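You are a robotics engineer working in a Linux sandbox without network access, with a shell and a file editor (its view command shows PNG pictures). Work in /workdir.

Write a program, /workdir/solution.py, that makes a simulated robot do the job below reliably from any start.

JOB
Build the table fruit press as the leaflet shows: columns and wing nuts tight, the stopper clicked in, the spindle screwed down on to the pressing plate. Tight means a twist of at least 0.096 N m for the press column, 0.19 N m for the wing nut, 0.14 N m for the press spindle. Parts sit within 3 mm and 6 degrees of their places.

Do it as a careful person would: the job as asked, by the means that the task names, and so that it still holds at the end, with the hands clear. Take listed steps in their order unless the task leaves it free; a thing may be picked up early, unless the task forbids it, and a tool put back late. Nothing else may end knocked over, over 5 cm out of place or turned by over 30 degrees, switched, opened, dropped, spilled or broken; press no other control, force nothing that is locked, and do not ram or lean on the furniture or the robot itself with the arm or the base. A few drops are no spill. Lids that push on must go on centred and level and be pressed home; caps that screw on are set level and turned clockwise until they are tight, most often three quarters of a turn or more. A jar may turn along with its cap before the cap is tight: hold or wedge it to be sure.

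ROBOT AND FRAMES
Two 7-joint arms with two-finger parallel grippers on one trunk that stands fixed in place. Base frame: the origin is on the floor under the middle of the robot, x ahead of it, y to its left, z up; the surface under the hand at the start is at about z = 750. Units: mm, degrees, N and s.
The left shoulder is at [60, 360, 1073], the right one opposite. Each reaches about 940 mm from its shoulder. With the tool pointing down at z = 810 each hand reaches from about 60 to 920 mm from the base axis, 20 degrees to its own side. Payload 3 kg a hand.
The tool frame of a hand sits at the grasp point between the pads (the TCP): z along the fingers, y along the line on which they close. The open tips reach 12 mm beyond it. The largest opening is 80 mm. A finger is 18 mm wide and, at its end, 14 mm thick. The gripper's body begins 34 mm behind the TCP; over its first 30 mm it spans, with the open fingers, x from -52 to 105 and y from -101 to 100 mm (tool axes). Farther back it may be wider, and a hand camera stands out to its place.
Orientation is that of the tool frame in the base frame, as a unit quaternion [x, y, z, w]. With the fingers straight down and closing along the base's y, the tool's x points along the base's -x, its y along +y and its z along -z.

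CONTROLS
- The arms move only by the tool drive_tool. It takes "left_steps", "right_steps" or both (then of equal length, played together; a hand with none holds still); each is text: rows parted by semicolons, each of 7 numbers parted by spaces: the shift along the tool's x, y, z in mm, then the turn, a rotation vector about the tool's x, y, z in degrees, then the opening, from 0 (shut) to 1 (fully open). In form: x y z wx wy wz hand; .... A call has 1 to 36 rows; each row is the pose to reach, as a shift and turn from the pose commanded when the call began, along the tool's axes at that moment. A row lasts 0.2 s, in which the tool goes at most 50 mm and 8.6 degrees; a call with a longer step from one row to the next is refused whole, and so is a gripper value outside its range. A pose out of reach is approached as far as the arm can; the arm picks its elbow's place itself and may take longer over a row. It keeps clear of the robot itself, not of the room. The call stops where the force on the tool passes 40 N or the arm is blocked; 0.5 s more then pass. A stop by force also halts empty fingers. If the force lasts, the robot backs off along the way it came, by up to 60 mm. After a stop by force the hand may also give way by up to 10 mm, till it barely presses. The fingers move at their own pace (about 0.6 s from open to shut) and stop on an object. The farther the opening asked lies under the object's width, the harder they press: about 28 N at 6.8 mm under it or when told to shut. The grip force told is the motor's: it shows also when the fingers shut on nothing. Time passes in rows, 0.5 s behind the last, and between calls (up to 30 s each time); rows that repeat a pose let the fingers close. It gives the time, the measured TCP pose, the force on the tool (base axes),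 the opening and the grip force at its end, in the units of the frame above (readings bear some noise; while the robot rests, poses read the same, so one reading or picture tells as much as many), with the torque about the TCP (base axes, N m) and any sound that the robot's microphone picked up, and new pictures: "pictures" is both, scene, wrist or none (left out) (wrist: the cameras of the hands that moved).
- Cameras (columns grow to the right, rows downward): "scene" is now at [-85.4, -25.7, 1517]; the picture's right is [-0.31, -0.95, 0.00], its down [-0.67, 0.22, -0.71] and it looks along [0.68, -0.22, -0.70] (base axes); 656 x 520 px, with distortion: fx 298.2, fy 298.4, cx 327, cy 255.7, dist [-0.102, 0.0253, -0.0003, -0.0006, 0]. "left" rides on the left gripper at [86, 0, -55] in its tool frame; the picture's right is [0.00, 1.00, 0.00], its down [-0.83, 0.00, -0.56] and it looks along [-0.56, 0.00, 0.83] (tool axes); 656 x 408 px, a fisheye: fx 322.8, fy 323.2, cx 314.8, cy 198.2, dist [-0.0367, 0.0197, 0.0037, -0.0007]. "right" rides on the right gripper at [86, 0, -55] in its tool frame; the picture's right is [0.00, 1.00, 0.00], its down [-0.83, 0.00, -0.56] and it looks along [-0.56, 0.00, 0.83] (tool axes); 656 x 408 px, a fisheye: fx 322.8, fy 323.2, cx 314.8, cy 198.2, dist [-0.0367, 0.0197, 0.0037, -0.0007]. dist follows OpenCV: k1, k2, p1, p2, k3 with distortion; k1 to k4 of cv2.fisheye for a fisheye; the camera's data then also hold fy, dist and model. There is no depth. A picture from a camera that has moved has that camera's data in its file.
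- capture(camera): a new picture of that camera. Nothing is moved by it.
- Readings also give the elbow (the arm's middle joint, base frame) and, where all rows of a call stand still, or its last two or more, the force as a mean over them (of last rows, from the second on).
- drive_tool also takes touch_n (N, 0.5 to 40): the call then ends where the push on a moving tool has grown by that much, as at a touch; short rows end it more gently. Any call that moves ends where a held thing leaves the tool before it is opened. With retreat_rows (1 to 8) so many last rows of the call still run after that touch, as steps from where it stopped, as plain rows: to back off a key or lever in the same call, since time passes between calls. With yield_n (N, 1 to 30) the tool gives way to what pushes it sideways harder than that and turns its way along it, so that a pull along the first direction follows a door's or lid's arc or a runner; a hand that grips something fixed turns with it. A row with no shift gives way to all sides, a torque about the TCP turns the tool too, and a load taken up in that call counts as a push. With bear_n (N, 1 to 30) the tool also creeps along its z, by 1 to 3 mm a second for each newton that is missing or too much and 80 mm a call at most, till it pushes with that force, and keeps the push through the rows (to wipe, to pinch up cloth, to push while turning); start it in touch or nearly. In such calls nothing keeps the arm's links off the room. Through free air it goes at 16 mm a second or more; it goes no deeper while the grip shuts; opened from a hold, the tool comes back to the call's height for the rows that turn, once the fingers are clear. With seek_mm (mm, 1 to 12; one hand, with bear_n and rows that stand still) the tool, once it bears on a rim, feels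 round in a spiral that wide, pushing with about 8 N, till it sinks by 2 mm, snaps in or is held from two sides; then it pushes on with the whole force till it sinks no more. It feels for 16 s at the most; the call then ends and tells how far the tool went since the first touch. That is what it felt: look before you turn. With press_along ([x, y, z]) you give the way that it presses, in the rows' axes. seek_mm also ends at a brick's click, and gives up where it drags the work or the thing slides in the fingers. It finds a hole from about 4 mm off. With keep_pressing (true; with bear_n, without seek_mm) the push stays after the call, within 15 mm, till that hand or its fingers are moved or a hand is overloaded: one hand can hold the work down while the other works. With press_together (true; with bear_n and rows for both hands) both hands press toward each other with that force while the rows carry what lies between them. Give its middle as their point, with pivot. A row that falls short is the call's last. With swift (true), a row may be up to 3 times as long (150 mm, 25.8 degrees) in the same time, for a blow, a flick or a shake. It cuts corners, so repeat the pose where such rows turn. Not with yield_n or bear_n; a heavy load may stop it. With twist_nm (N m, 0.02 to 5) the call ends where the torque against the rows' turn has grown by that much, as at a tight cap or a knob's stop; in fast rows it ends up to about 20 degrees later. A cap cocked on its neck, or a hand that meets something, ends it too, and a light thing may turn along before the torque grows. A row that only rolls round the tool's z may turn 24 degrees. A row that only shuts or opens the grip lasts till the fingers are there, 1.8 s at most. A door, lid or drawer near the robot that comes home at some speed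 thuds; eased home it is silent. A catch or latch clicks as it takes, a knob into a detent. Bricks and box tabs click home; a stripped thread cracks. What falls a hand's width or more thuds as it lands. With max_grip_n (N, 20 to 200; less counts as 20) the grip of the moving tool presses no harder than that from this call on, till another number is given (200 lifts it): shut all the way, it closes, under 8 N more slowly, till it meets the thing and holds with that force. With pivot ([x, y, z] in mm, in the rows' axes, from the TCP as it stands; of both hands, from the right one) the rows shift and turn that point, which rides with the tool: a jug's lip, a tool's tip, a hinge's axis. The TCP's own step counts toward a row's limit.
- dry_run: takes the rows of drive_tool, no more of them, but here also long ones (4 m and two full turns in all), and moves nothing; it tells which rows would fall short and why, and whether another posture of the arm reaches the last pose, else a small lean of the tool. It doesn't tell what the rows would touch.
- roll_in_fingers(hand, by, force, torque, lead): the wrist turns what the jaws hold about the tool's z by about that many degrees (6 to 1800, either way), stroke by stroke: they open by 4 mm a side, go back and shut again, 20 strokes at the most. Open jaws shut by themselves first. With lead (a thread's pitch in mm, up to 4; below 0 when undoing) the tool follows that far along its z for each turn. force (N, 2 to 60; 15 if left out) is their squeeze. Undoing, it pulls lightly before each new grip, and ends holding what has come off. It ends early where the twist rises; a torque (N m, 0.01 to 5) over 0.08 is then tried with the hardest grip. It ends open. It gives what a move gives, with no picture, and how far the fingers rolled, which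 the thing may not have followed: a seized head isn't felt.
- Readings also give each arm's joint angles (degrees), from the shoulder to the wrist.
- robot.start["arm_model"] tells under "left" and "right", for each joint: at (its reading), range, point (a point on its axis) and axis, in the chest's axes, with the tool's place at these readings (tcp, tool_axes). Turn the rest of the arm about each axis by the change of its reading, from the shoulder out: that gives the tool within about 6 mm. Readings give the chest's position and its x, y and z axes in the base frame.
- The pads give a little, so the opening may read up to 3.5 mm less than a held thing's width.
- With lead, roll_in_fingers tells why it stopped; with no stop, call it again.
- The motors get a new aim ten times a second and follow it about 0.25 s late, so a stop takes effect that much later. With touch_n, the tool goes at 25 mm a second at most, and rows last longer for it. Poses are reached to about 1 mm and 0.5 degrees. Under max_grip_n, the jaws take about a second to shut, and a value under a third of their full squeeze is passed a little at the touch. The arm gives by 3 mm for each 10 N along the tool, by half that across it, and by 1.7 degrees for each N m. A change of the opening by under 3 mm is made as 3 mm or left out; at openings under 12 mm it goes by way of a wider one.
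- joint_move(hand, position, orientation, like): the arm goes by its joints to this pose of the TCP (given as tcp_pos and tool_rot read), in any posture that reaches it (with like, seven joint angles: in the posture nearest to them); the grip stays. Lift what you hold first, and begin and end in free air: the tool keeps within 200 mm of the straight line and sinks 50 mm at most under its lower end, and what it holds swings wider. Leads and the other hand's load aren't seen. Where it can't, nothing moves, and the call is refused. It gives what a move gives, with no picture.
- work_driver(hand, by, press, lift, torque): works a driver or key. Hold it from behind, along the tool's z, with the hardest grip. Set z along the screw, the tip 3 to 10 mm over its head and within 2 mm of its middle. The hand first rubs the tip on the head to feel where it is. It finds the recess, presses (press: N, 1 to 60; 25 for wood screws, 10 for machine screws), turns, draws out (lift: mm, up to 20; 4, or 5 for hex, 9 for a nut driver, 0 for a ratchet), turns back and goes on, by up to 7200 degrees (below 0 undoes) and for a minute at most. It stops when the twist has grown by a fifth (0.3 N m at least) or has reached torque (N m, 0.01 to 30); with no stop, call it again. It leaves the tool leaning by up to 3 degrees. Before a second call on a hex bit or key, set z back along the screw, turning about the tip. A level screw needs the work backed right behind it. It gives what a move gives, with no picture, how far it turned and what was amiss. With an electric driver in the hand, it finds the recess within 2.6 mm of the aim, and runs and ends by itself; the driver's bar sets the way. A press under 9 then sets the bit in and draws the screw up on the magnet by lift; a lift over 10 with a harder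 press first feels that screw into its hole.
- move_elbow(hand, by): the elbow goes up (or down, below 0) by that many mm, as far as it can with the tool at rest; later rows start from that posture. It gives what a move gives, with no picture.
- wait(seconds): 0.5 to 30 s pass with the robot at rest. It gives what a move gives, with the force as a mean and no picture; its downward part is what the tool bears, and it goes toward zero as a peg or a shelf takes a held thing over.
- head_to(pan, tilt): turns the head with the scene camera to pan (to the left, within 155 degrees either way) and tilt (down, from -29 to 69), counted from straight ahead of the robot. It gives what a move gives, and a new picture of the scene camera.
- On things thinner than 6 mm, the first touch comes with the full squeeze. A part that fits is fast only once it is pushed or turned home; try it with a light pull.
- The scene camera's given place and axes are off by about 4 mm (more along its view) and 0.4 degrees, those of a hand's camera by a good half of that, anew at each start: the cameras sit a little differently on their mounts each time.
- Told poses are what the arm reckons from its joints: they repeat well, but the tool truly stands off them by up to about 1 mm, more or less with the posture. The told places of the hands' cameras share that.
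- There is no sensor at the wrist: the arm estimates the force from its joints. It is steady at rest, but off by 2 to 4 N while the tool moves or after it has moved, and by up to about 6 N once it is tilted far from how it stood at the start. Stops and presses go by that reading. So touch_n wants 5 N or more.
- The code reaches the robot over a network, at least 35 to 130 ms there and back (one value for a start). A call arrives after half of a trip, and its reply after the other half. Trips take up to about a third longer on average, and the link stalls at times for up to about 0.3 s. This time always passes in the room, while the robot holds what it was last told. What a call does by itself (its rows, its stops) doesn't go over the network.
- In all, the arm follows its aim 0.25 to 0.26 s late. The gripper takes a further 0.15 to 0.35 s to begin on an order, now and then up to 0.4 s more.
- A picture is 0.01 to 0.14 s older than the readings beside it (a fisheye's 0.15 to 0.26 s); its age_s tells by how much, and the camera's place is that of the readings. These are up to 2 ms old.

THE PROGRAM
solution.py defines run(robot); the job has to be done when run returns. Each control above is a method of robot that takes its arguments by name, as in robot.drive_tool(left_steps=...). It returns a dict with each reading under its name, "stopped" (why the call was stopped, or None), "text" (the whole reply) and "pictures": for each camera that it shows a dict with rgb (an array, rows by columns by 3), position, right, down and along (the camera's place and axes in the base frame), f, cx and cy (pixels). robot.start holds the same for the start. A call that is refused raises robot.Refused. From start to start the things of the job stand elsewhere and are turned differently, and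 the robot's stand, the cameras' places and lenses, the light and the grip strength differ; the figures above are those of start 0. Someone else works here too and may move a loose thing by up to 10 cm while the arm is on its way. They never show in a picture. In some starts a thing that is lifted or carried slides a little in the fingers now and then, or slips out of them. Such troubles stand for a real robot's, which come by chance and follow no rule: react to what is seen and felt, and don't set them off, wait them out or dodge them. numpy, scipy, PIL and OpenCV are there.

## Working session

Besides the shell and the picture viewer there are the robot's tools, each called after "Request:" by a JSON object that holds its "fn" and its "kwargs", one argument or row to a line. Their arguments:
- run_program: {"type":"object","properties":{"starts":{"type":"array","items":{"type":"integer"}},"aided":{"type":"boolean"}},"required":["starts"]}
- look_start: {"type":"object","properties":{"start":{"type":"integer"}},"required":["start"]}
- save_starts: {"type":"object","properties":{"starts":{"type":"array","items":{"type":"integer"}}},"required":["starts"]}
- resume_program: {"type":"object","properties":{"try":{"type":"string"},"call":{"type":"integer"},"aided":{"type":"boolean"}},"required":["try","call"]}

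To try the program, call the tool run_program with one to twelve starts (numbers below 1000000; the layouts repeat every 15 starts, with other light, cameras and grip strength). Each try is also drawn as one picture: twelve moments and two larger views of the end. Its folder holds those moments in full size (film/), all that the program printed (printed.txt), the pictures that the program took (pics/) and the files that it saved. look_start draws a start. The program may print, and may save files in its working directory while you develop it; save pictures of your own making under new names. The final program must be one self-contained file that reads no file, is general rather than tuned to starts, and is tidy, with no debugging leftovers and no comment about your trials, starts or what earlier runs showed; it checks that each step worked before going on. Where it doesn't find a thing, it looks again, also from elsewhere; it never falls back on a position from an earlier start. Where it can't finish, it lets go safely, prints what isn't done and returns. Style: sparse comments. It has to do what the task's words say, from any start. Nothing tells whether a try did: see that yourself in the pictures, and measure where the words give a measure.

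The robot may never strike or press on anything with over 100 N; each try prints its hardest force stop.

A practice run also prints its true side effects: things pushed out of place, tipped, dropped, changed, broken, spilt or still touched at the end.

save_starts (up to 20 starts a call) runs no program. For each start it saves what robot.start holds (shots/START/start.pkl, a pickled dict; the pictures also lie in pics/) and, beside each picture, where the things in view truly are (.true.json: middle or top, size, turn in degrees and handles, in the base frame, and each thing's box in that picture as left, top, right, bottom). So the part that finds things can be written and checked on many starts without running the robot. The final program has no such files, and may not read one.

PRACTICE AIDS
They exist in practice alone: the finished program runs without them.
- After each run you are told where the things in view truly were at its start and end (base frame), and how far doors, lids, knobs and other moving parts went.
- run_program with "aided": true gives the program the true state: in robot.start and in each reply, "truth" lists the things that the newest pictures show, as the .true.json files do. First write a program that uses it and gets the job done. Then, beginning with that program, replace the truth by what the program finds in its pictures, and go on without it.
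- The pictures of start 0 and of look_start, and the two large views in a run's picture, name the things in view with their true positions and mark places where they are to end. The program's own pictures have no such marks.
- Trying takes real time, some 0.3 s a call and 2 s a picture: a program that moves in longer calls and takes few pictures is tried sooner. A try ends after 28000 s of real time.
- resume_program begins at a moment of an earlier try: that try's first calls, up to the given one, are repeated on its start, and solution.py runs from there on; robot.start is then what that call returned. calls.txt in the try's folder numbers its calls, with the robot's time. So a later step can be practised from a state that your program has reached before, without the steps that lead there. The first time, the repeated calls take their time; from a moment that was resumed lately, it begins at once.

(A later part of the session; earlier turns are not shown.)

View /workdir/m_scene.png

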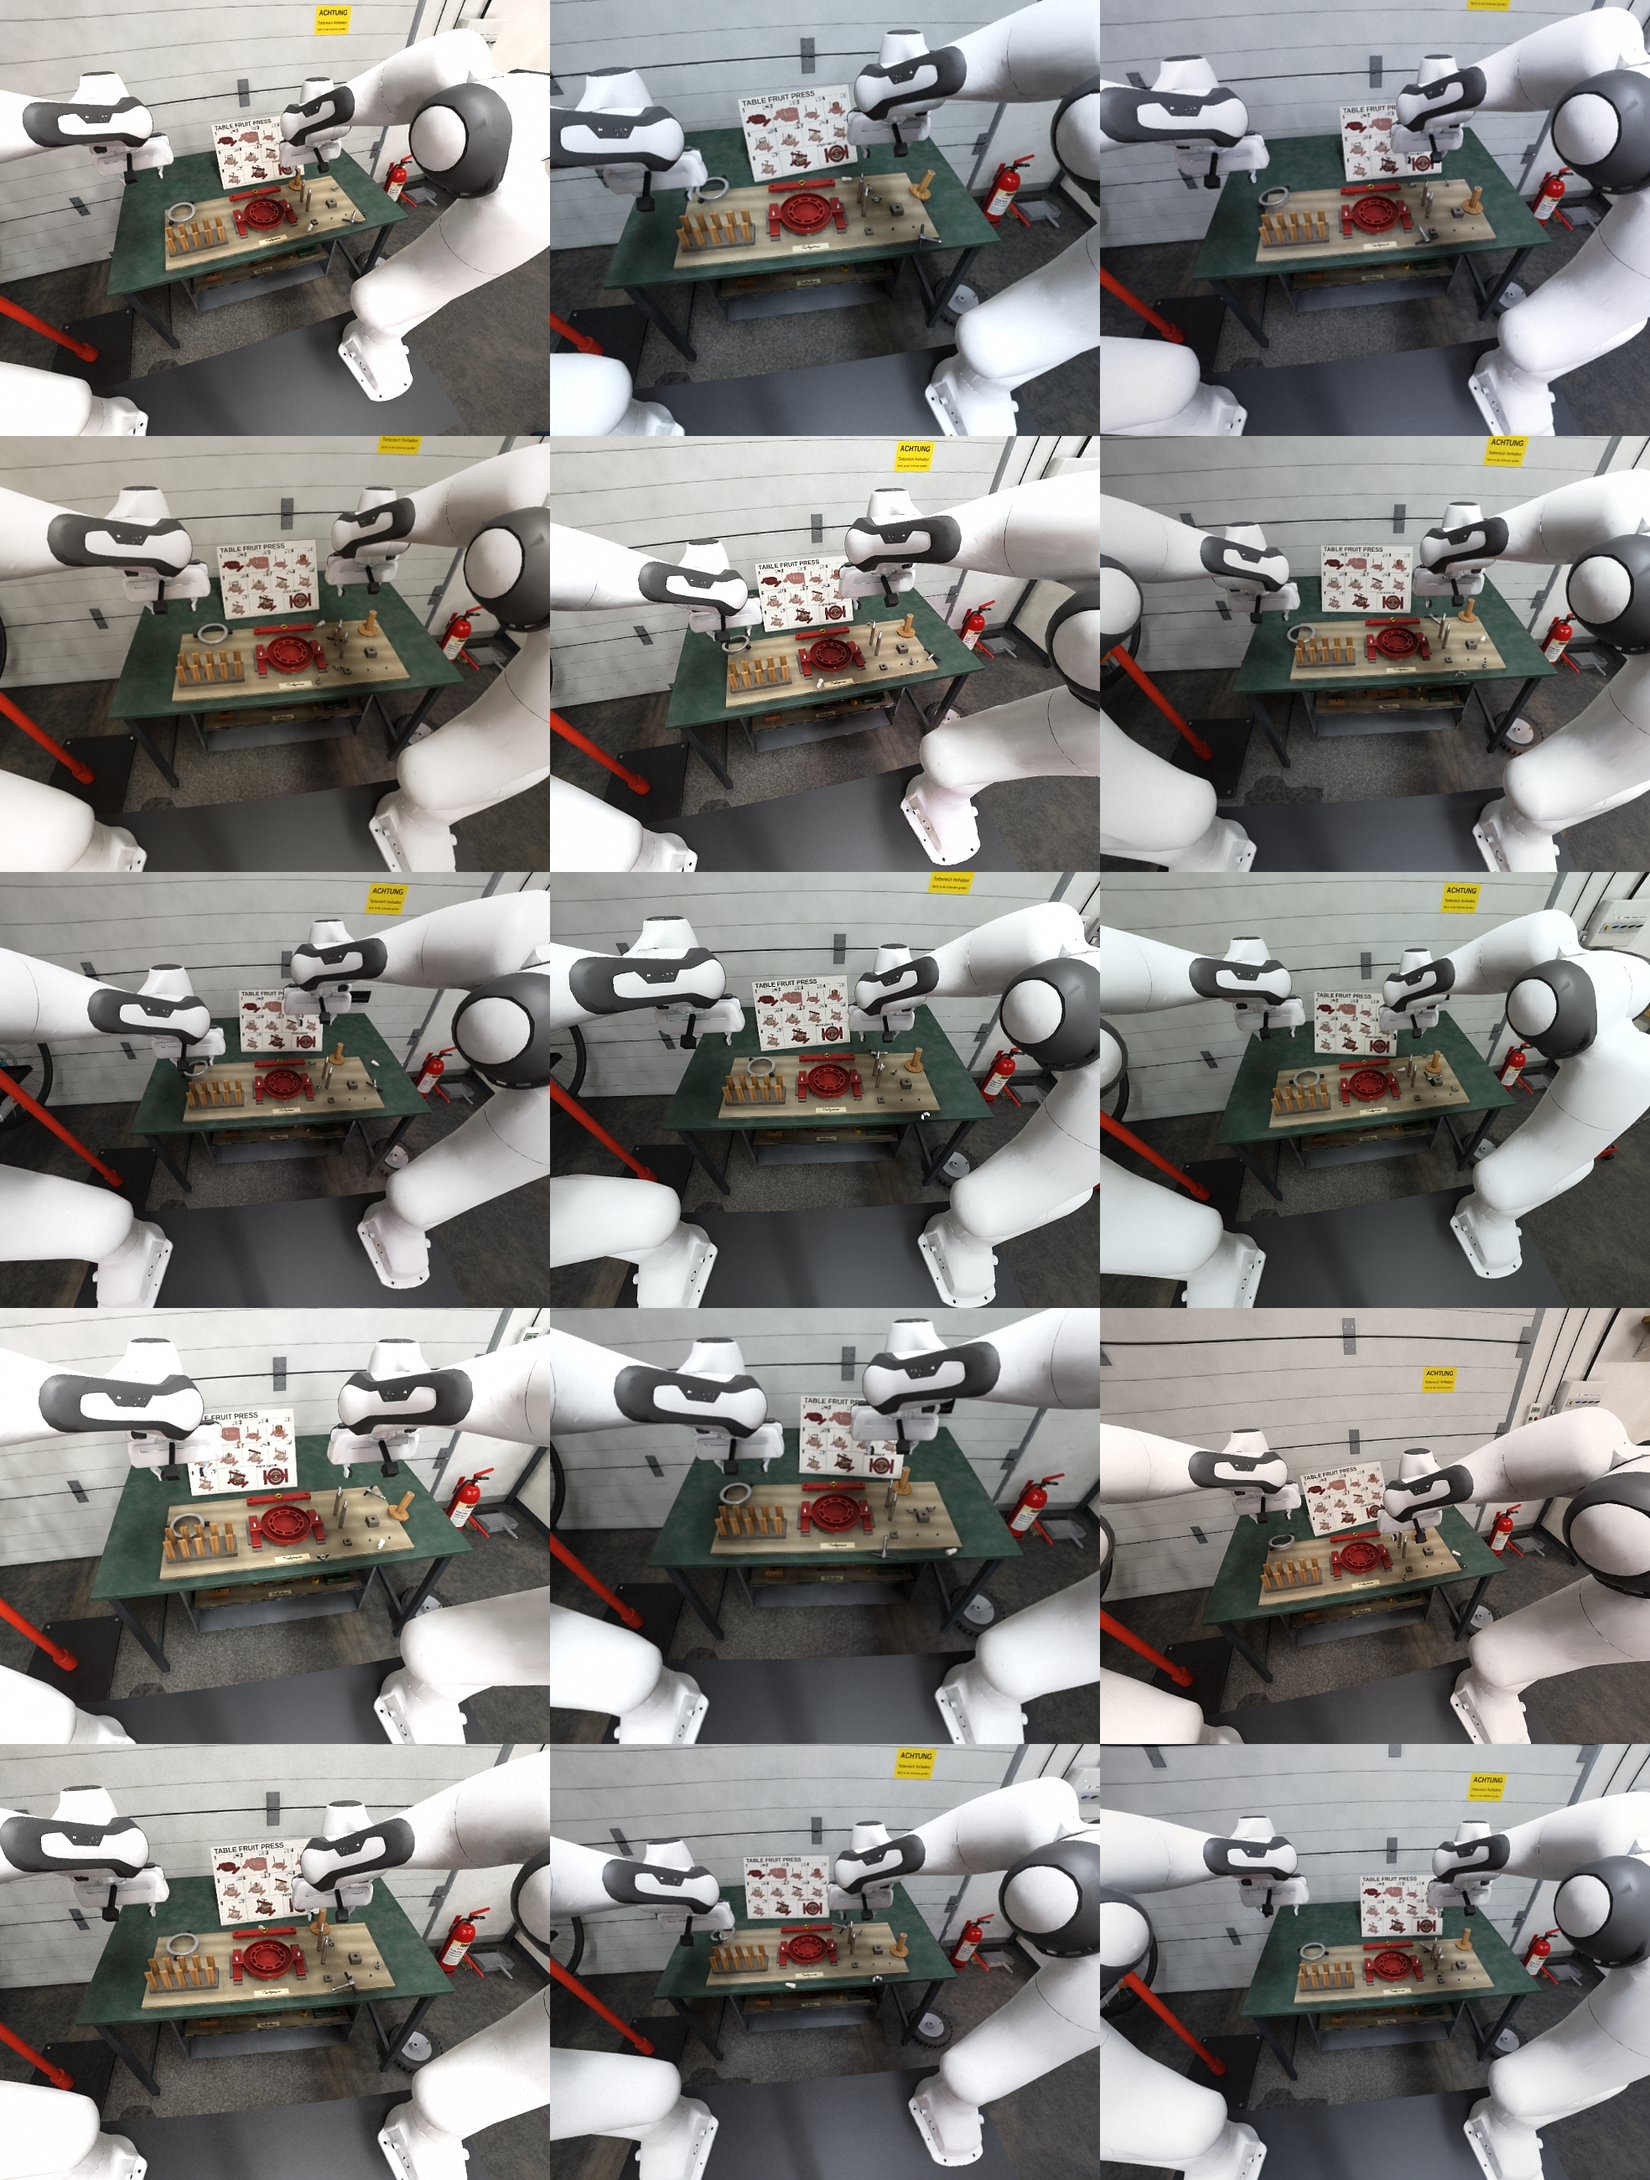

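View /workdir/m_right.png

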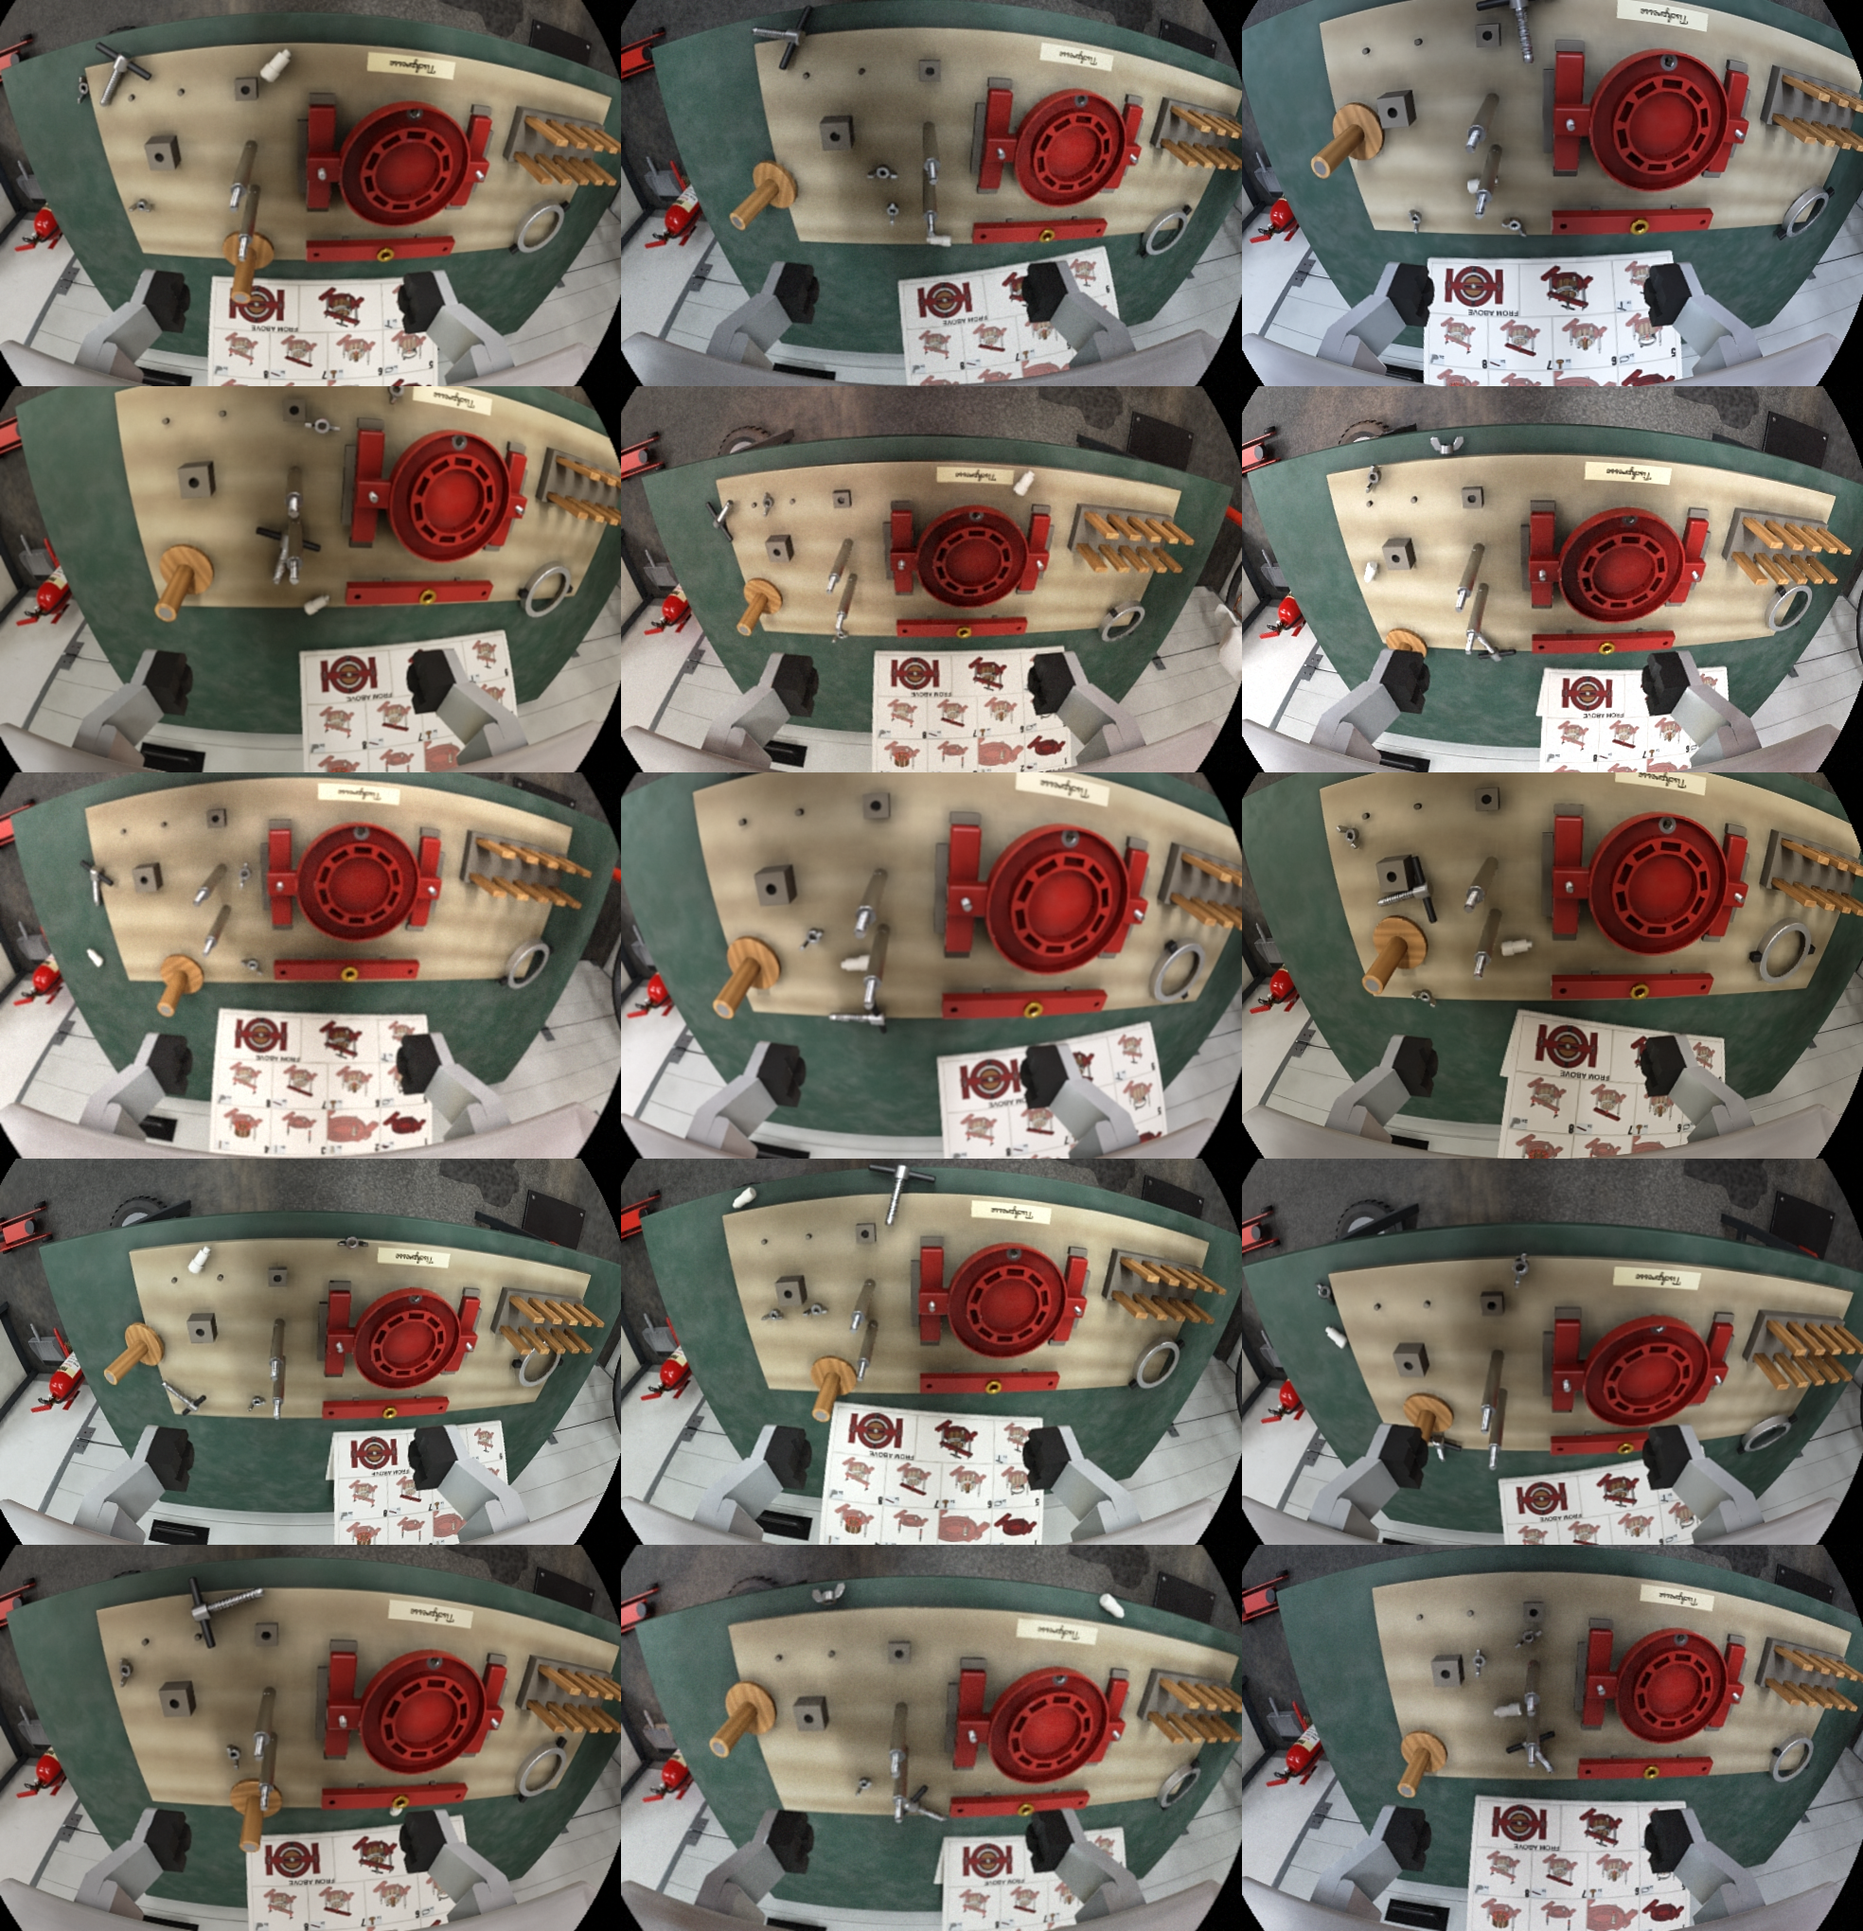

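```bash
mkdir -p /workdir/dev; cd /workdir; cat > dev/lib0.py <<'EOF'
import numpy as np, cv2, pickle
from scipy.spatial.transform import Rotation as Rot

def rot(axis, deg):
    a = np.array(axis, float)
    return Rot.from_rotvec(a / np.linalg.norm(a) * np.radians(deg)).as_matrix()
DOWN = np.diag([-1.0, 1.0, -1.0])
def down(yaw=0, pitch=0):
    return rot([0,0,1], yaw) @ rot([0,1,0], -pitch) @ DOWN

class Arm:
    def __init__(s, robot, side):
        s.robot, s.side = robot, side
        s.take(robot.start); s.p, s.R = s.mp.copy(), s.mR.copy(); s.g = s.gap/80
        s.g = min(s.g,1)
    def take(s, r):
        s.r = r
        s.mp = np.array(r[s.side+'_tcp_pos']); s.mR = Rot.from_quat(r[s.side+'_tool_rot']).as_matrix()
        s.gap = r[s.side+'_finger_gap']; s.F = np.array(r[s.side+'_ft_force']); s.T=np.array(r[s.side+'_ft_torque'])
        s.q = r[s.side+'_joint angles']
    def sync(s):
        s.p, s.R = s.mp.copy(), s.mR.copy()
    def go(s, p=None, R=None, g=None, step=40, turn=8, hold=0, **kw):
        p = s.p if p is None else np.array(p, float); R = s.R if R is None else R
        g = s.g if g is None else g
        while True:
            d = s.R.T @ (p - s.p); w = Rot.from_matrix(s.R.T @ R).as_rotvec(degrees=True)
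            n = max(1, int(np.ceil(np.linalg.norm(d)/step)), int(np.ceil(np.linalg.norm(w)/turn)))
            m = min(n, 36-hold)
            rows = [[*(d*k/n), *(w*k/n), g] for k in range(1, m+1)]
            if m == n: rows += [rows[-1]]*hold
            r = s.robot.drive_tool(**{s.side+'_steps': ';'.join(' '.join('%.3f'%v for v in x) for x in rows)}, **kw)
            s.take(r); s.g = g
            s.p = s.p + s.R @ (d*m/n); s.R = s.R @ Rot.from_rotvec(w*m/n, degrees=True).as_matrix()
            if r['stopped']:
                s.sync(); return r
            if m == n: return r
    def cam_at(s, c, R):
        return np.array(c,float) - R @ np.array([86,0,-55.])
EOF
cat dev/lib0.py > solution.py; cat >> solution.py <<'EOF'
def run(robot):
    L, R = Arm(robot,'left'), Arm(robot,'right')
    print(L.go([500,400,1100])['text'])
    for c,pitch in [([700,-210,1050],25),([780,-130,1000],25),([780,-290,1000],25),([800,-130,930],25),([800,-290,930],25)]:
        Rm = down(0,pitch)
        r = R.go(R.cam_at(c,Rm), Rm, hold=2, pictures='wrist')
        print(r['text']); print(R.p)
        if c[0]==700: break
EOF
```

```text
(no output)
```

Request:
{"fn": "run_program", "kwargs": {
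  "starts": [0]
}}

```text
start 0: the program ran to its end; ended at 5 s after 2 calls; force stops 0; side effects: none; picture: runs/002_start0/film.png
truly, at the start (base frame, mm): basket slat middle [552.0, 162.0, 808.0], turned 0.0 degrees; basket slat middle [552.0, 116.0, 808.0], turned 0.0 degrees; basket slat middle [552.0, 70.0, 808.0], turned 0.0 degrees; basket slat middle [552.0, 24.0, 808.0], turned 0.0 degrees; basket slat middle [552.0, -22.0, 808.0], turned 0.0 degrees; basket slat middle [608.0, 162.0, 808.0], turned 0.0 degrees; basket slat middle [608.0, 116.0, 808.0], turned 0.0 degrees; basket slat middle [608.0, 70.0, 808.0], turned 0.0 degrees; basket slat middle [608.0, 24.0, 808.0], turned 0.0 degrees; basket slat middle [608.0, -22.0, 808.0], turned 0.0 degrees; basket hoop middle [763.0, 124.0, 771.0], turned -133.0 degrees; pressing plate middle [792.0, -420.0, 811.0], turned -8.0 degrees; cross bar middle [780.0, -210.0, 783.0], turned -90.0 degrees; drain stopper middle [513.0, -365.0, 770.0], turned -148.0 degrees; press column middle [615.0, -400.0, 825.0], turned -90.0 degrees; press column middle [680.0, -400.0, 825.0], turned -90.0 degrees
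truly, at the end (base frame, mm): basket slat middle [552.0, 162.0, 808.0], turned 0.0 degrees; basket slat middle [552.0, 116.0, 808.0], turned 0.0 degrees; basket slat middle [552.0, 70.0, 808.0], turned 0.0 degrees; basket slat middle [552.0, 24.0, 808.0], turned 0.0 degrees; basket slat middle [552.0, -22.0, 808.0], turned 0.0 degrees; basket slat middle [608.0, 162.0, 808.0], turned 0.0 degrees; basket slat middle [608.0, 116.0, 808.0], turned 0.0 degrees; basket slat middle [608.0, 70.0, 808.0], turned 0.0 degrees; basket slat middle [608.0, 24.0, 808.0], turned 0.0 degrees; basket slat middle [608.0, -22.0, 808.0], turned 0.0 degrees; basket hoop middle [763.0, 124.0, 771.0], turned -133.0 degrees; pressing plate middle [792.0, -420.0, 811.0], turned -8.0 degrees; cross bar middle [780.0, -210.0, 783.0], turned -90.0 degrees; drain stopper middle [513.0, -365.0, 770.0], turned -148.0 degrees; press column middle [615.0, -400.0, 825.0], turned -90.0 degrees; press column middle [680.0, -400.0, 825.0], turned -90.0 degrees
time: 2.0
left_tcp_pos: [499.8, 400.1, 1100.7]
left_tool_rot: [0.0, 1.0, -0.002, 0.001]
left_ft_force: [0.5, 1.3, 2.2]
left_ft_torque: [-0.17, -0.19, -0.04]
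left_finger_gap: 79.9
left_gripper_force: 0.0
left_joint angles: [3.8, -19.9, -8.4, 135.2, -3.0, 64.5, -2.8]
left_elbow: [30.1, 374.0, 1398.1]
right_tcp_pos: [537.0, -344.4, 1044.2]
right_tool_rot: [-0.001, 1.0, 0.0, 0.001]
right_ft_force: [-0.4, 0.9, -0.3]
right_ft_torque: [-0.07, -0.02, 0.01]
right_finger_gap: 79.9
right_gripper_force: 0.1
right_joint angles: [1.8, -10.2, 0.1, 134.4, 0.0, 55.7, 1.8]
right_elbow: [85.0, -358.8, 1398.9]
left joints allow a turn about the tool's z of: [250.0, -130.0]
chest position: [0.0, -0.0, 1073.0]
chest axes: [[1.0, 0.0, 0.0], [0.0, 1.0, 0.0001], [0.0, -0.0001, 1.0]]
head pan, tilt: [-18.1, 44.4]
time: 4.7
left_tcp_pos: [500.3, 399.7, 1100.3]
left_tool_rot: [0.0, 1.0, 0.0, 0.0]
left_ft_force: [-1.7, 1.1, 1.0]
left_mean force: [-1.28, 0.89, 1.22]
left_ft_torque: [-0.17, -0.4, -0.04]
left_finger_gap: 79.9
left_gripper_force: 0.1
left_joint angles: [3.8, -19.8, -8.2, 135.1, -3.1, 64.6, -2.6]
left_elbow: [31.0, 373.9, 1398.1]
right_tcp_pos: [801.2, -210.4, 1036.4]
right_tool_rot: [0.001, 0.976, -0.002, 0.216]
right_ft_force: [0.9, -0.8, -0.5]
right_mean force: [1.32, -0.51, -0.57]
right_ft_torque: [0.2, 0.21, 0.32]
right_finger_gap: 79.9
right_gripper_force: 0.0
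right_joint angles: [10.1, 27.5, 2.2, 93.3, -10.7, 35.2, 19.4]
right_elbow: [275.0, -318.1, 1315.0]
right joints allow a turn about the tool's z of: [130.0, -250.0]
chest position: [0.1, 0.1, 1073.0]
chest axes: [[1.0, 0.0001, 0.0], [-0.0001, 1.0, 0.0], [0.0, 0.0, 1.0]]
head pan, tilt: [-18.1, 44.4]
[ 801.18647408 -210.         1036.49824222]
```

```bash
cd /workdir; ls -R runs; cat runs/002_start0/calls.txt; python3 -c "
from PIL import Image
import glob
f=sorted(glob.glob('runs/002_start0/pics/*right.png'))[-1]
im=Image.open(f).rotate(180); im.resize((im.width*2,im.height*2),Image.LANCZOS).save('v.png')"
```

```text
runs:
002_start0

runs/002_start0:
calls.txt
film
film.png
pics
printed.txt
solution.py

runs/002_start0/film:
00_0s.png
01_0s.png
02_0s.png
03_0s.png
04_0s.png
05_0s.png
06_5s.png
07_5s.png
08_5s.png
09_5s.png
10_5s.png
11_5s.png

runs/002_start0/pics:
000_left.json
000_left.png
000_right.json
000_right.png
000_scene.json
000_scene.png
002_right.json
002_right.png
1 2.0 s drive_tool
2 4.7 s drive_tool
```

View /workdir/v.png

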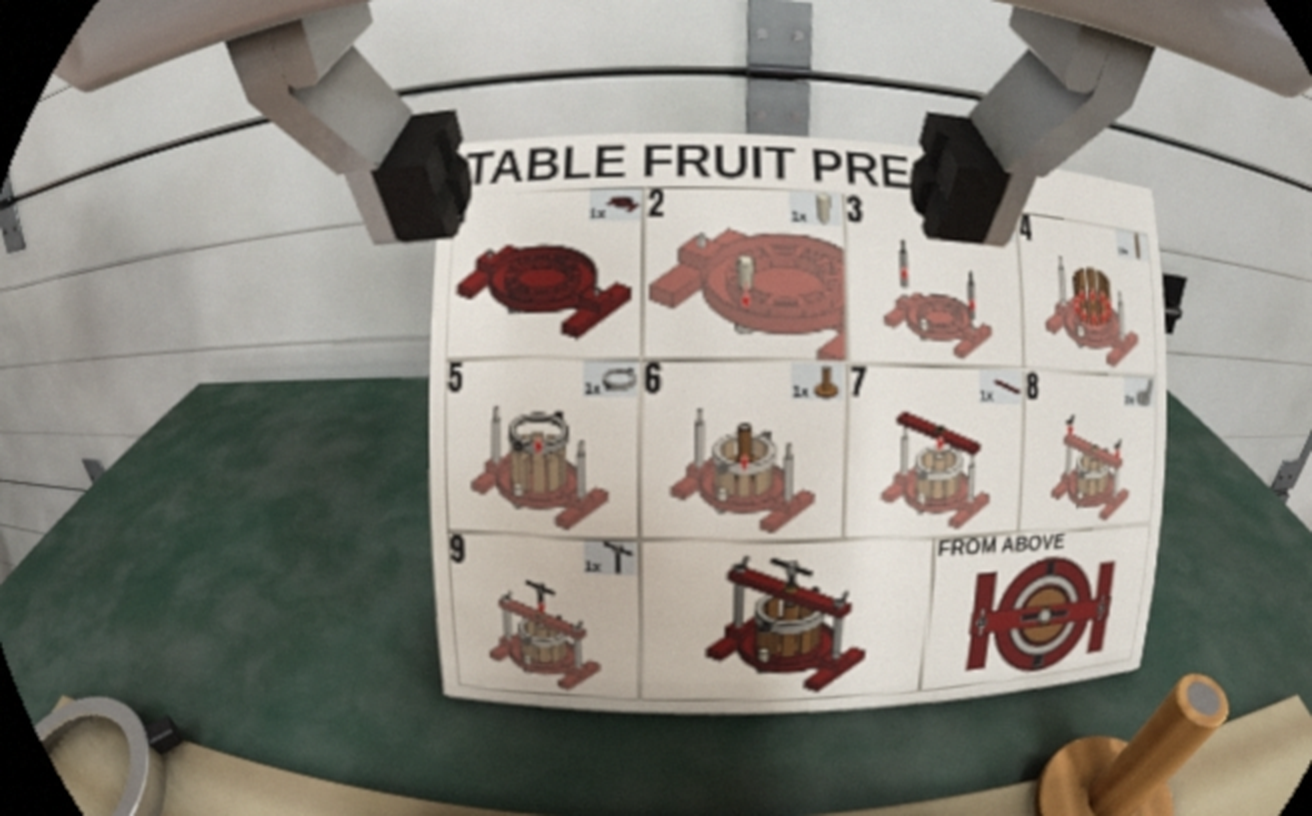

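```bash
cd /workdir; cat > dev/camlib.py <<'EOF'
import numpy as np, cv2, json
from PIL import Image
def load(path):
    d = json.load(open(path.replace('.png','.json')))
    d['rgb'] = np.array(Image.open(path).convert('RGB'))
    return d
class Cam:
    def __init__(s, d):
        if isinstance(d,str): d = load(d)
        s.d=d; s.rgb=d['rgb']; s.p=np.array(d['position'],float)
        M=np.array([d['right'],d['down'],d['along']],float).T
        u,_,vt=np.linalg.svd(M); s.R=u@vt
        s.K=np.array([[d['f'],0,d['cx']],[0,d['fy'],d['cy']],[0,0,1.]]); s.D=np.array(d['dist'],float); s.fish=d['model']=='fisheye'
    def proj(s,P):
        P=np.asarray(P,float); Q=(P-s.p)@s.R
        x,y,z=Q[...,0],Q[...,1],Q[...,2]
        if s.fish:
            r=np.hypot(x,y)+1e-12; t=np.arctan2(r,z); k=s.D; t2=t*t
            td=t*(1+t2*(k[0]+t2*(k[1]+t2*(k[2]+t2*k[3]))))
            a,b=x/r*td,y/r*td
        else:
            x,y=x/z,y/z; r2=x*x+y*y; k=s.D
            f=1+r2*(k[0]+r2*(k[1]+r2*k[4]))
            a=x*f+2*k[2]*x*y+k[3]*(r2+2*x*x); b=y*f+k[2]*(r2+2*y*y)+2*k[3]*x*y
        return np.stack([a*s.K[0,0]+s.K[0,2], b*s.K[1,1]+s.K[1,2]],-1)
    def ray(s,uv):
        uv=np.asarray(uv,float); sh=uv.shape[:-1]; u=uv.reshape(-1,1,2)
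        if s.fish:
            a=(u[:,0,0]-s.K[0,2])/s.K[0,0]; b=(u[:,0,1]-s.K[1,2])/s.K[1,1]; td=np.hypot(a,b)+1e-12; t=td.copy(); k=s.D
            for _ in range(8):
                t2=t*t; t=td/(1+t2*(k[0]+t2*(k[1]+t2*(k[2]+t2*k[3]))))
            v=np.stack([a/td*np.sin(t),b/td*np.sin(t),np.cos(t)],-1)
        else:
            n=cv2.undistortPoints(u,s.K,s.D)[:,0]; v=np.c_[n,np.ones(len(n))]; v/=np.linalg.norm(v,axis=1)[:,None]
        return (v@s.R.T).reshape(*sh,3)
    def hit(s,uv,z):
        v=s.ray(uv); return s.p+v*((z-s.p[2])/v[...,2])[...,None]
    def plane(s,o,ex,ey,w,h,res):
        X,Y=np.meshgrid((np.arange(int(w/res))-(int(w/res)-1)/2)*res,(np.arange(int(h/res))-(int(h/res)-1)/2)*res)
        P=np.array(o,float)+X[...,None]*np.array(ex,float)+Y[...,None]*np.array(ey,float)
        uv=s.proj(P).astype(np.float32)
        return cv2.remap(s.rgb,uv[...,0],uv[...,1],cv2.INTER_CUBIC)
    def top(s,o,w,h,res):
        return s.plane(o,[0,-1,0],[-1,0,0],w,h,res)
def tri(obs):
    A=np.zeros((3,3));b=np.zeros(3)
    for c,uv in obs:
        v=c.ray(uv); M=np.eye(3)-np.outer(v,v); A+=M;b+=M@c.p
    P=np.linalg.solve(A,b)
    return P,[np.round(c.proj(P)-uv,1) for c,uv in obs]
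def grid(im,o,res,step=10,lab=2):
    # top view: right=-y, down=-x
    im=im.copy(); h,w=im.shape[:2]
    for x in range(int((o[0]-h*res/2)//step+1)*step,int(o[0]+h*res/2),step):
        v=int(round((o[0]-x)/res+(h-1)/2)); cv2.line(im,(0,v),(8,v),(0,255,255),1)
        if x%(step*lab)==0: cv2.putText(im,str(x),(10,v+4),0,0.4,(0,255,255),1)
    for y in range(int((o[1]-w*res/2)//step+1)*step,int(o[1]+w*res/2),step):
        u=int(round((o[1]-y)/res+(w-1)/2)); cv2.line(im,(u,0),(u,8),(0,255,255),1)
        if y%(step*lab)==0: cv2.putText(im,str(y),(u-14,20),0,0.4,(0,255,255),1)
    return im
def sheet(ims,cols,path):
    h=max(i.shape[0] for i in ims); w=max(i.shape[1] for i in ims); rows=(len(ims)+cols-1)//cols
    M=np.zeros((h*rows,w*cols,3),np.uint8)
    for k,i in enumerate(ims): M[k//cols*h:k//cols*h+i.shape[0],k%cols*w:k%cols*w+i.shape[1]]=i
    Image.fromarray(M).save(path)
EOF
cd dev; python3 -c "
from camlib import *
c=Cam('../runs/002_start0/pics/002_right.png')
f=lambda u,v:(655-u/2,407-v/2)
print(c.hit(f(443,695),750),c.hit(f(1140,667),750))
s=Cam('../runs/002_start0/pics/000_scene.png')
print(tri([(c,f(440,145)),(s,(252,149))]))
"

```

```text
[896.06530536 -77.70105438 750.        ] [ 887.2001138  -510.76738007  750.        ]
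(array([1034.08276172,  -86.83378554, 1022.03001851]), [array([-2.3,  3.2]), array([-0.5,  1. ])])
```

```bash
cd /workdir/dev; python3 -c "
from camlib import *
c=Cam('../shots/0/pics/000_right.png')
o=[650,-250,762]
Image.fromarray(grid(c.top(o,1000,500,0.7),o,0.7,10,5)).save('../v.png')
"

```

```text
(no output)
```

View /workdir/v.png

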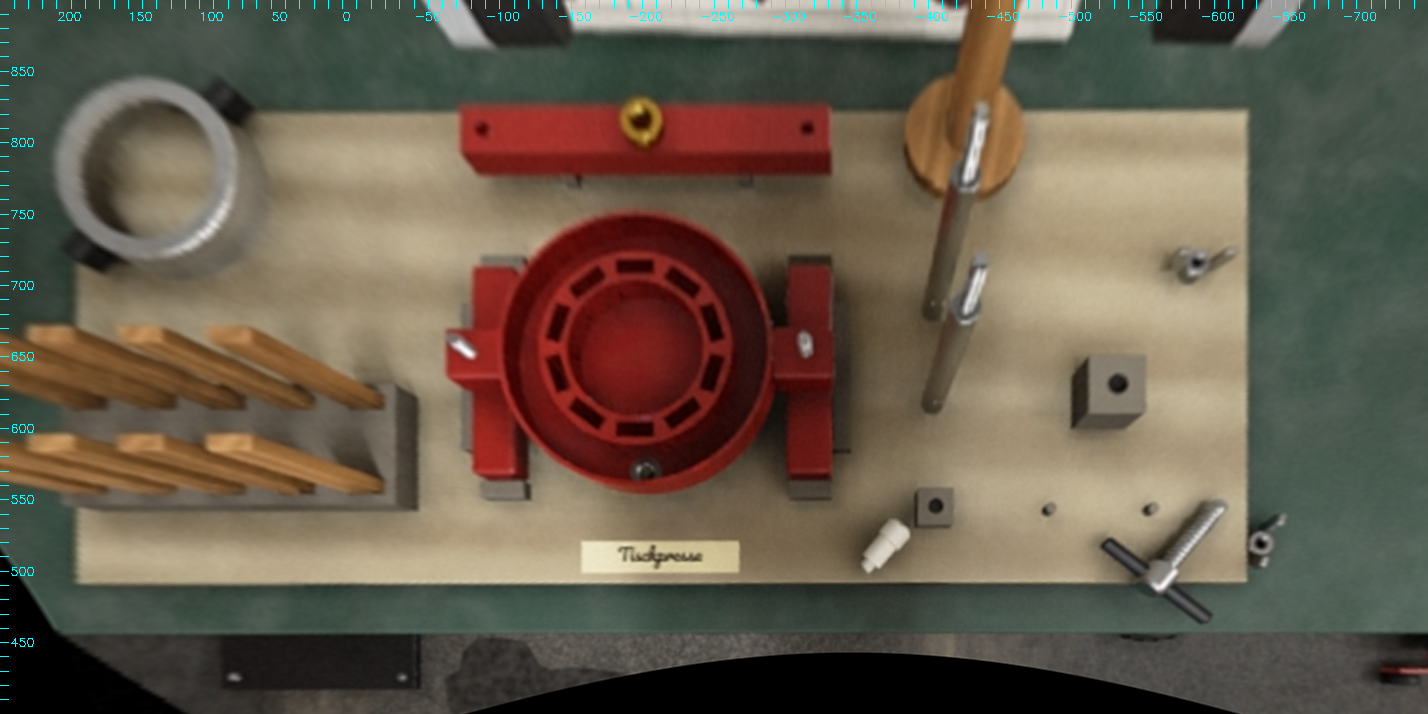

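```bash
cd /workdir; cat >> dev/lib0.py <<'EOF'
def look(A, target, dist, pitch=0, yaw=0, via=None, pic=True):
    Rm = down(yaw, pitch); al = Rm @ np.array([-0.563,0,0.8265])
    p = A.cam_at(np.array(target)-al*dist, Rm)
    if via is not None:
        A.go([A.p[0],A.p[1],max(via,A.p[2])]); A.go([p[0],p[1],max(via,p[2])],Rm)
    r = A.go(p, Rm, hold=3, pictures='wrist' if pic else 'none')
    print('look', target, np.round(p), A.mp, r['stopped'], A.q)
    return r
EOF
cat dev/lib0.py > solution.py; cat >> solution.py <<'EOF'
def run(robot):
    L, R = Arm(robot,'left'), Arm(robot,'right')
    L.go([500,400,1100])
    look(R,[985,-200,925],160,22)
    look(R,[985,-380,925],160,22)
    look(R,[945,-200,850],160,15)
    look(R,[945,-360,860],175,12)
    # base
    look(R,[640,-210,790],200,-25,via=1000)
    look(R,[640,-210,790],170,0)
    look(R,[570,-210,790],125,-10)
    look(R,[640,-315,795],130,0,60,via=960)
    look(R,[640,-105,795],130,0,-60,via=960)
    look(R,[780,-210,790],140,-10,0,via=960)
    # stopper
    look(R,[513,-365,770],120,-20,0,via=960)
    look(R,[513,-365,770],130,10,-40,via=900)
    # spindle, nut
    look(R,[505,-570,770],130,-20,0,via=900)
    look(R,[505,-570,770],140,10,-45)
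    look(R,[520,-630,760],120,0,0)
    look(R,[710,-580,770],120,-20,0,via=900)
    look(R,[710,-580,770],130,15,-20)
    look(R,[710,-580,770],130,15,60)
    look(R,[615,-400,860],140,15,0,via=1000)
    look(R,[792,-420,820],170,0,70,via=1000)
    R.go([R.p[0],R.p[1],1050]); R.go([500,-400,1100],down())
    look(L,[763,124,771],200,-25,0)
    look(L,[763,124,771],170,0,0)
    look(L,[763,124,771],170,15,-45)
    look(L,[580,70,850],170,-25,0,via=1000)
    look(L,[552,70,800],170,15,0)
    look(L,[580,162,800],170,15,-80,via=1000)
EOF
```

```text
(no output)
```

Request:
{"fn": "run_program", "kwargs": {
  "starts": [0]
}}

```text
start 0: the program ran to its end; ended at 108 s after 53 calls; force stops 0; side effects: none; picture: runs/003_start0/film.png
truly, at the start (base frame, mm): basket slat middle [552.0, 162.0, 808.0], turned 0.0 degrees; basket slat middle [552.0, 116.0, 808.0], turned 0.0 degrees; basket slat middle [552.0, 70.0, 808.0], turned 0.0 degrees; basket slat middle [552.0, 24.0, 808.0], turned 0.0 degrees; basket slat middle [552.0, -22.0, 808.0], turned 0.0 degrees; basket slat middle [608.0, 162.0, 808.0], turned 0.0 degrees; basket slat middle [608.0, 116.0, 808.0], turned 0.0 degrees; basket slat middle [608.0, 70.0, 808.0], turned 0.0 degrees; basket slat middle [608.0, 24.0, 808.0], turned 0.0 degrees; basket slat middle [608.0, -22.0, 808.0], turned 0.0 degrees; basket hoop middle [763.0, 124.0, 771.0], turned -133.0 degrees; pressing plate middle [792.0, -420.0, 811.0], turned -8.0 degrees; cross bar middle [780.0, -210.0, 783.0], turned -90.0 degrees; drain stopper middle [513.0, -365.0, 770.0], turned -148.0 degrees; press column middle [615.0, -400.0, 825.0], turned -90.0 degrees; press column middle [680.0, -400.0, 825.0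], turned -90.0 degrees
truly, at the end (base frame, mm): basket slat middle [552.0, 162.0, 808.0], turned 0.0 degrees; basket slat middle [552.0, 116.0, 808.0], turned 0.0 degrees; basket slat middle [552.0, 70.0, 808.0], turned 0.0 degrees; basket slat middle [552.0, 24.0, 808.0], turned 0.0 degrees; basket slat middle [552.0, -22.0, 808.0], turned 0.0 degrees; basket slat middle [608.0, 162.0, 808.0], turned 0.0 degrees; basket slat middle [608.0, 116.0, 808.0], turned 0.0 degrees; basket slat middle [608.0, 70.0, 808.0], turned 0.0 degrees; basket slat middle [608.0, 24.0, 808.0], turned 0.0 degrees; basket slat middle [608.0, -22.0, 808.0], turned 0.0 degrees; basket hoop middle [763.0, 124.0, 771.0], turned -133.0 degrees; pressing plate middle [792.0, -420.0, 811.0], turned -8.0 degrees; cross bar middle [780.0, -210.0, 783.0], turned -90.0 degrees; drain stopper middle [513.0, -365.0, 770.0], turned -148.0 degrees; press column middle [615.0, -400.0, 825.0], turned -90.0 degrees; press column middle [680.0, -400.0, 825.0], turned -90.0 degrees
None [-1.6, 52.9, 1.1, 57.9, -0.7, 58.9, -0.7]
look [640, -210, 790] [ 663. -210.  901.] [ 621.2 -224.   915.7] None [7.4, 30.8, 5.2, 96.0, 3.2, 79.5, 11.4]
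look [640, -210, 790] [ 630. -210.  876.] [ 587.8 -223.6  890.8] None [10.0, 15.7, 4.4, 126.9, -1.3, 39.3, 15.4]
look [570, -210, 790] [ 594. -210.  835.] [ 549.6 -223.5  852.5] None [9.3, 19.0, 5.5, 127.1, 1.6, 45.5, 13.6]
look [640, -315, 795] [ 646. -304.  847.] [ 602.9 -317.7  862.3] None [0.3, 19.0, 4.0, 127.1, -1.9, 35.7, -54.2]
look [640, -105, 795] [ 646. -116.  847.] [ 603.3 -130.1  862.4] None [20.5, 25.0, 2.3, 117.2, -0.2, 39.8, 82.8]
look [780, -210, 790] [ 798. -210.  849.] [ 754.4 -223.9  858.4] None [6.2, 50.0, 6.3, 72.3, -2.9, 69.6, 12.2]
look [513, -365, 770] [ 545. -365.  805.] [ 500.6 -378.7  823.5] None [-4.2, 18.8, 2.0, 132.4, -2.1, 50.8, -0.6]
look [513, -365, 770] [ 516. -367.  824.] [ 470.9 -380.5  843.9] None [-8.8, 4.8, 3.6, 156.5, -26.3, 13.9, 60.0]
look [505, -570, 770] [ 535. -570.  815.] [ 490.3 -583.5  833.9] None [-16.2, 22.3, -8.5, 125.1, -7.3, 53.2, -19.2]
look [505, -570, 770] [ 503. -568.  831.] [ 458.4 -580.4  851.2] None [-11.0, 8.6, -17.4, 151.0, -6.1, 13.2, 22.8]
look [520, -630, 760] [ 538. -630.  804.] [ 493.3 -643.5  822.4] None [-28.8, 21.0, -4.0, 132.5, 1.1, 28.1, -33.3]
look [710, -580, 770] [ 742. -580.  805.] [ 697.3 -593.8  816.8] None [-16.9, 54.9, -2.1, 69.2, -5.2, 76.9, -16.2]
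look [710, -580, 770] [ 709. -580.  824.] [ 664.2 -593.2  836.8] None [-18.0, 32.2, -3.0, 115.1, 2.4, 19.6, -2.5]
look [710, -580, 770] [ 709. -581.  824.] [ 664.8 -595.2  836.7] None [-49.5, 39.7, 28.0, 104.2, -4.8, 40.8, -83.1]
look [615, -400, 860] [ 606. -400.  920.] [ 565.7 -412.8  936.6] None [-44.4, 1.6, 38.2, 143.9, 1.0, 21.9, -7.2]
look [792, -420, 820] [ 789. -429.  906.] [ 746.3 -442.7  915.7] None [-35.6, 41.7, 36.3, 89.1, -26.9, 60.3, -61.9]
look [763, 124, 771] [786. 124. 882.] [753.9 153.8 905.7] None [14.2, 69.9, 1.9, 28.5, 4.1, 103.0, 15.3]
look [763, 124, 771] [753. 124. 857.] [722.4 154.2 878.6] None [18.0, 36.7, -0.7, 95.3, -0.6, 45.2, 17.9]
look [763, 124, 771] [741. 146. 851.] [710.6 176.6 873.2] None [0.7, 32.2, 14.9, 110.7, -1.3, 22.6, -31.8]
look [580, 70, 850] [607.  70. 932.] [573.3 100.  947.3] None [11.2, 24.8, 14.6, 101.7, 3.2, 74.5, 24.1]
look [552, 70, 800] [520.  70. 880.] [488.9 100.6 891.5] None [22.8, 7.2, 6.0, 144.8, -37.3, 15.2, 63.8]
look [580, 162, 800] [575. 193. 880.] [542.7 223.1 894. ] None [39.9, 8.2, -24.2, 140.8, 37.5, 27.3, -97.1]
```

```bash
cd /workdir; head -5 runs/003_start0/printed.txt; cd dev; python3 -c "
from camlib import *
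import glob
fs=sorted(f for f in glob.glob('../runs/003_start0/pics/*.png') if '000_' not in f)
print([f[-13:] for f in fs])
ims=[load(f)['rgb'][::-1,::-1] for f in fs]
sheet([cv2.resize(i[60:,60:620],None,fx=1.6,fy=1.6,interpolation=cv2.INTER_CUBIC) for i in ims[:4]],2,'../v.png')
sheet(ims[4:13],3,'../v2.png')
sheet(ims[13:],3,'../v3.png')
"

```

```text
look [985, -200, 925] [ 952. -200.  995.] [ 913.5 -214.1 1000. ] None [10.2, 68.0, 0.9, 26.8, -4.9, 65.6, 11.7]
look [985, -380, 925] [ 952. -380.  995.] [ 913.7 -393.7  999.3] None [-3.2, 56.4, 1.6, 48.0, -0.6, 55.7, -2.3]
look [945, -200, 850] [ 921. -200.  924.] [ 879.6 -213.6  928.9] None [10.2, 58.3, 0.6, 52.3, -3.4, 56.6, 11.9]
look [945, -360, 860] [ 914. -360.  945.] [ 873.3 -373.8  950.5] None [-1.6, 52.9, 1.1, 57.9, -0.7, 58.9, -0.7]
look [640, -210, 790] [ 663. -210.  901.] [ 621.2 -224.   915.7] None [7.4, 30.8, 5.2, 96.0, 3.2, 79.5, 11.4]
['002_right.png', '004_right.png', '005_right.png', '007_right.png', '011_right.png', '012_right.png', '013_right.png', '017_right.png', '021_right.png', '025_right.png', '029_right.png', '033_right.png', '037_right.png', '039_right.png', '040_right.png', '044_right.png', '046_right.png', '047_right.png', '051_right.png', '055_right.png', '/059_left.png', '/061_left.png', '/062_left.png', '/066_left.png', '/067_left.png', '/071_left.png']
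```

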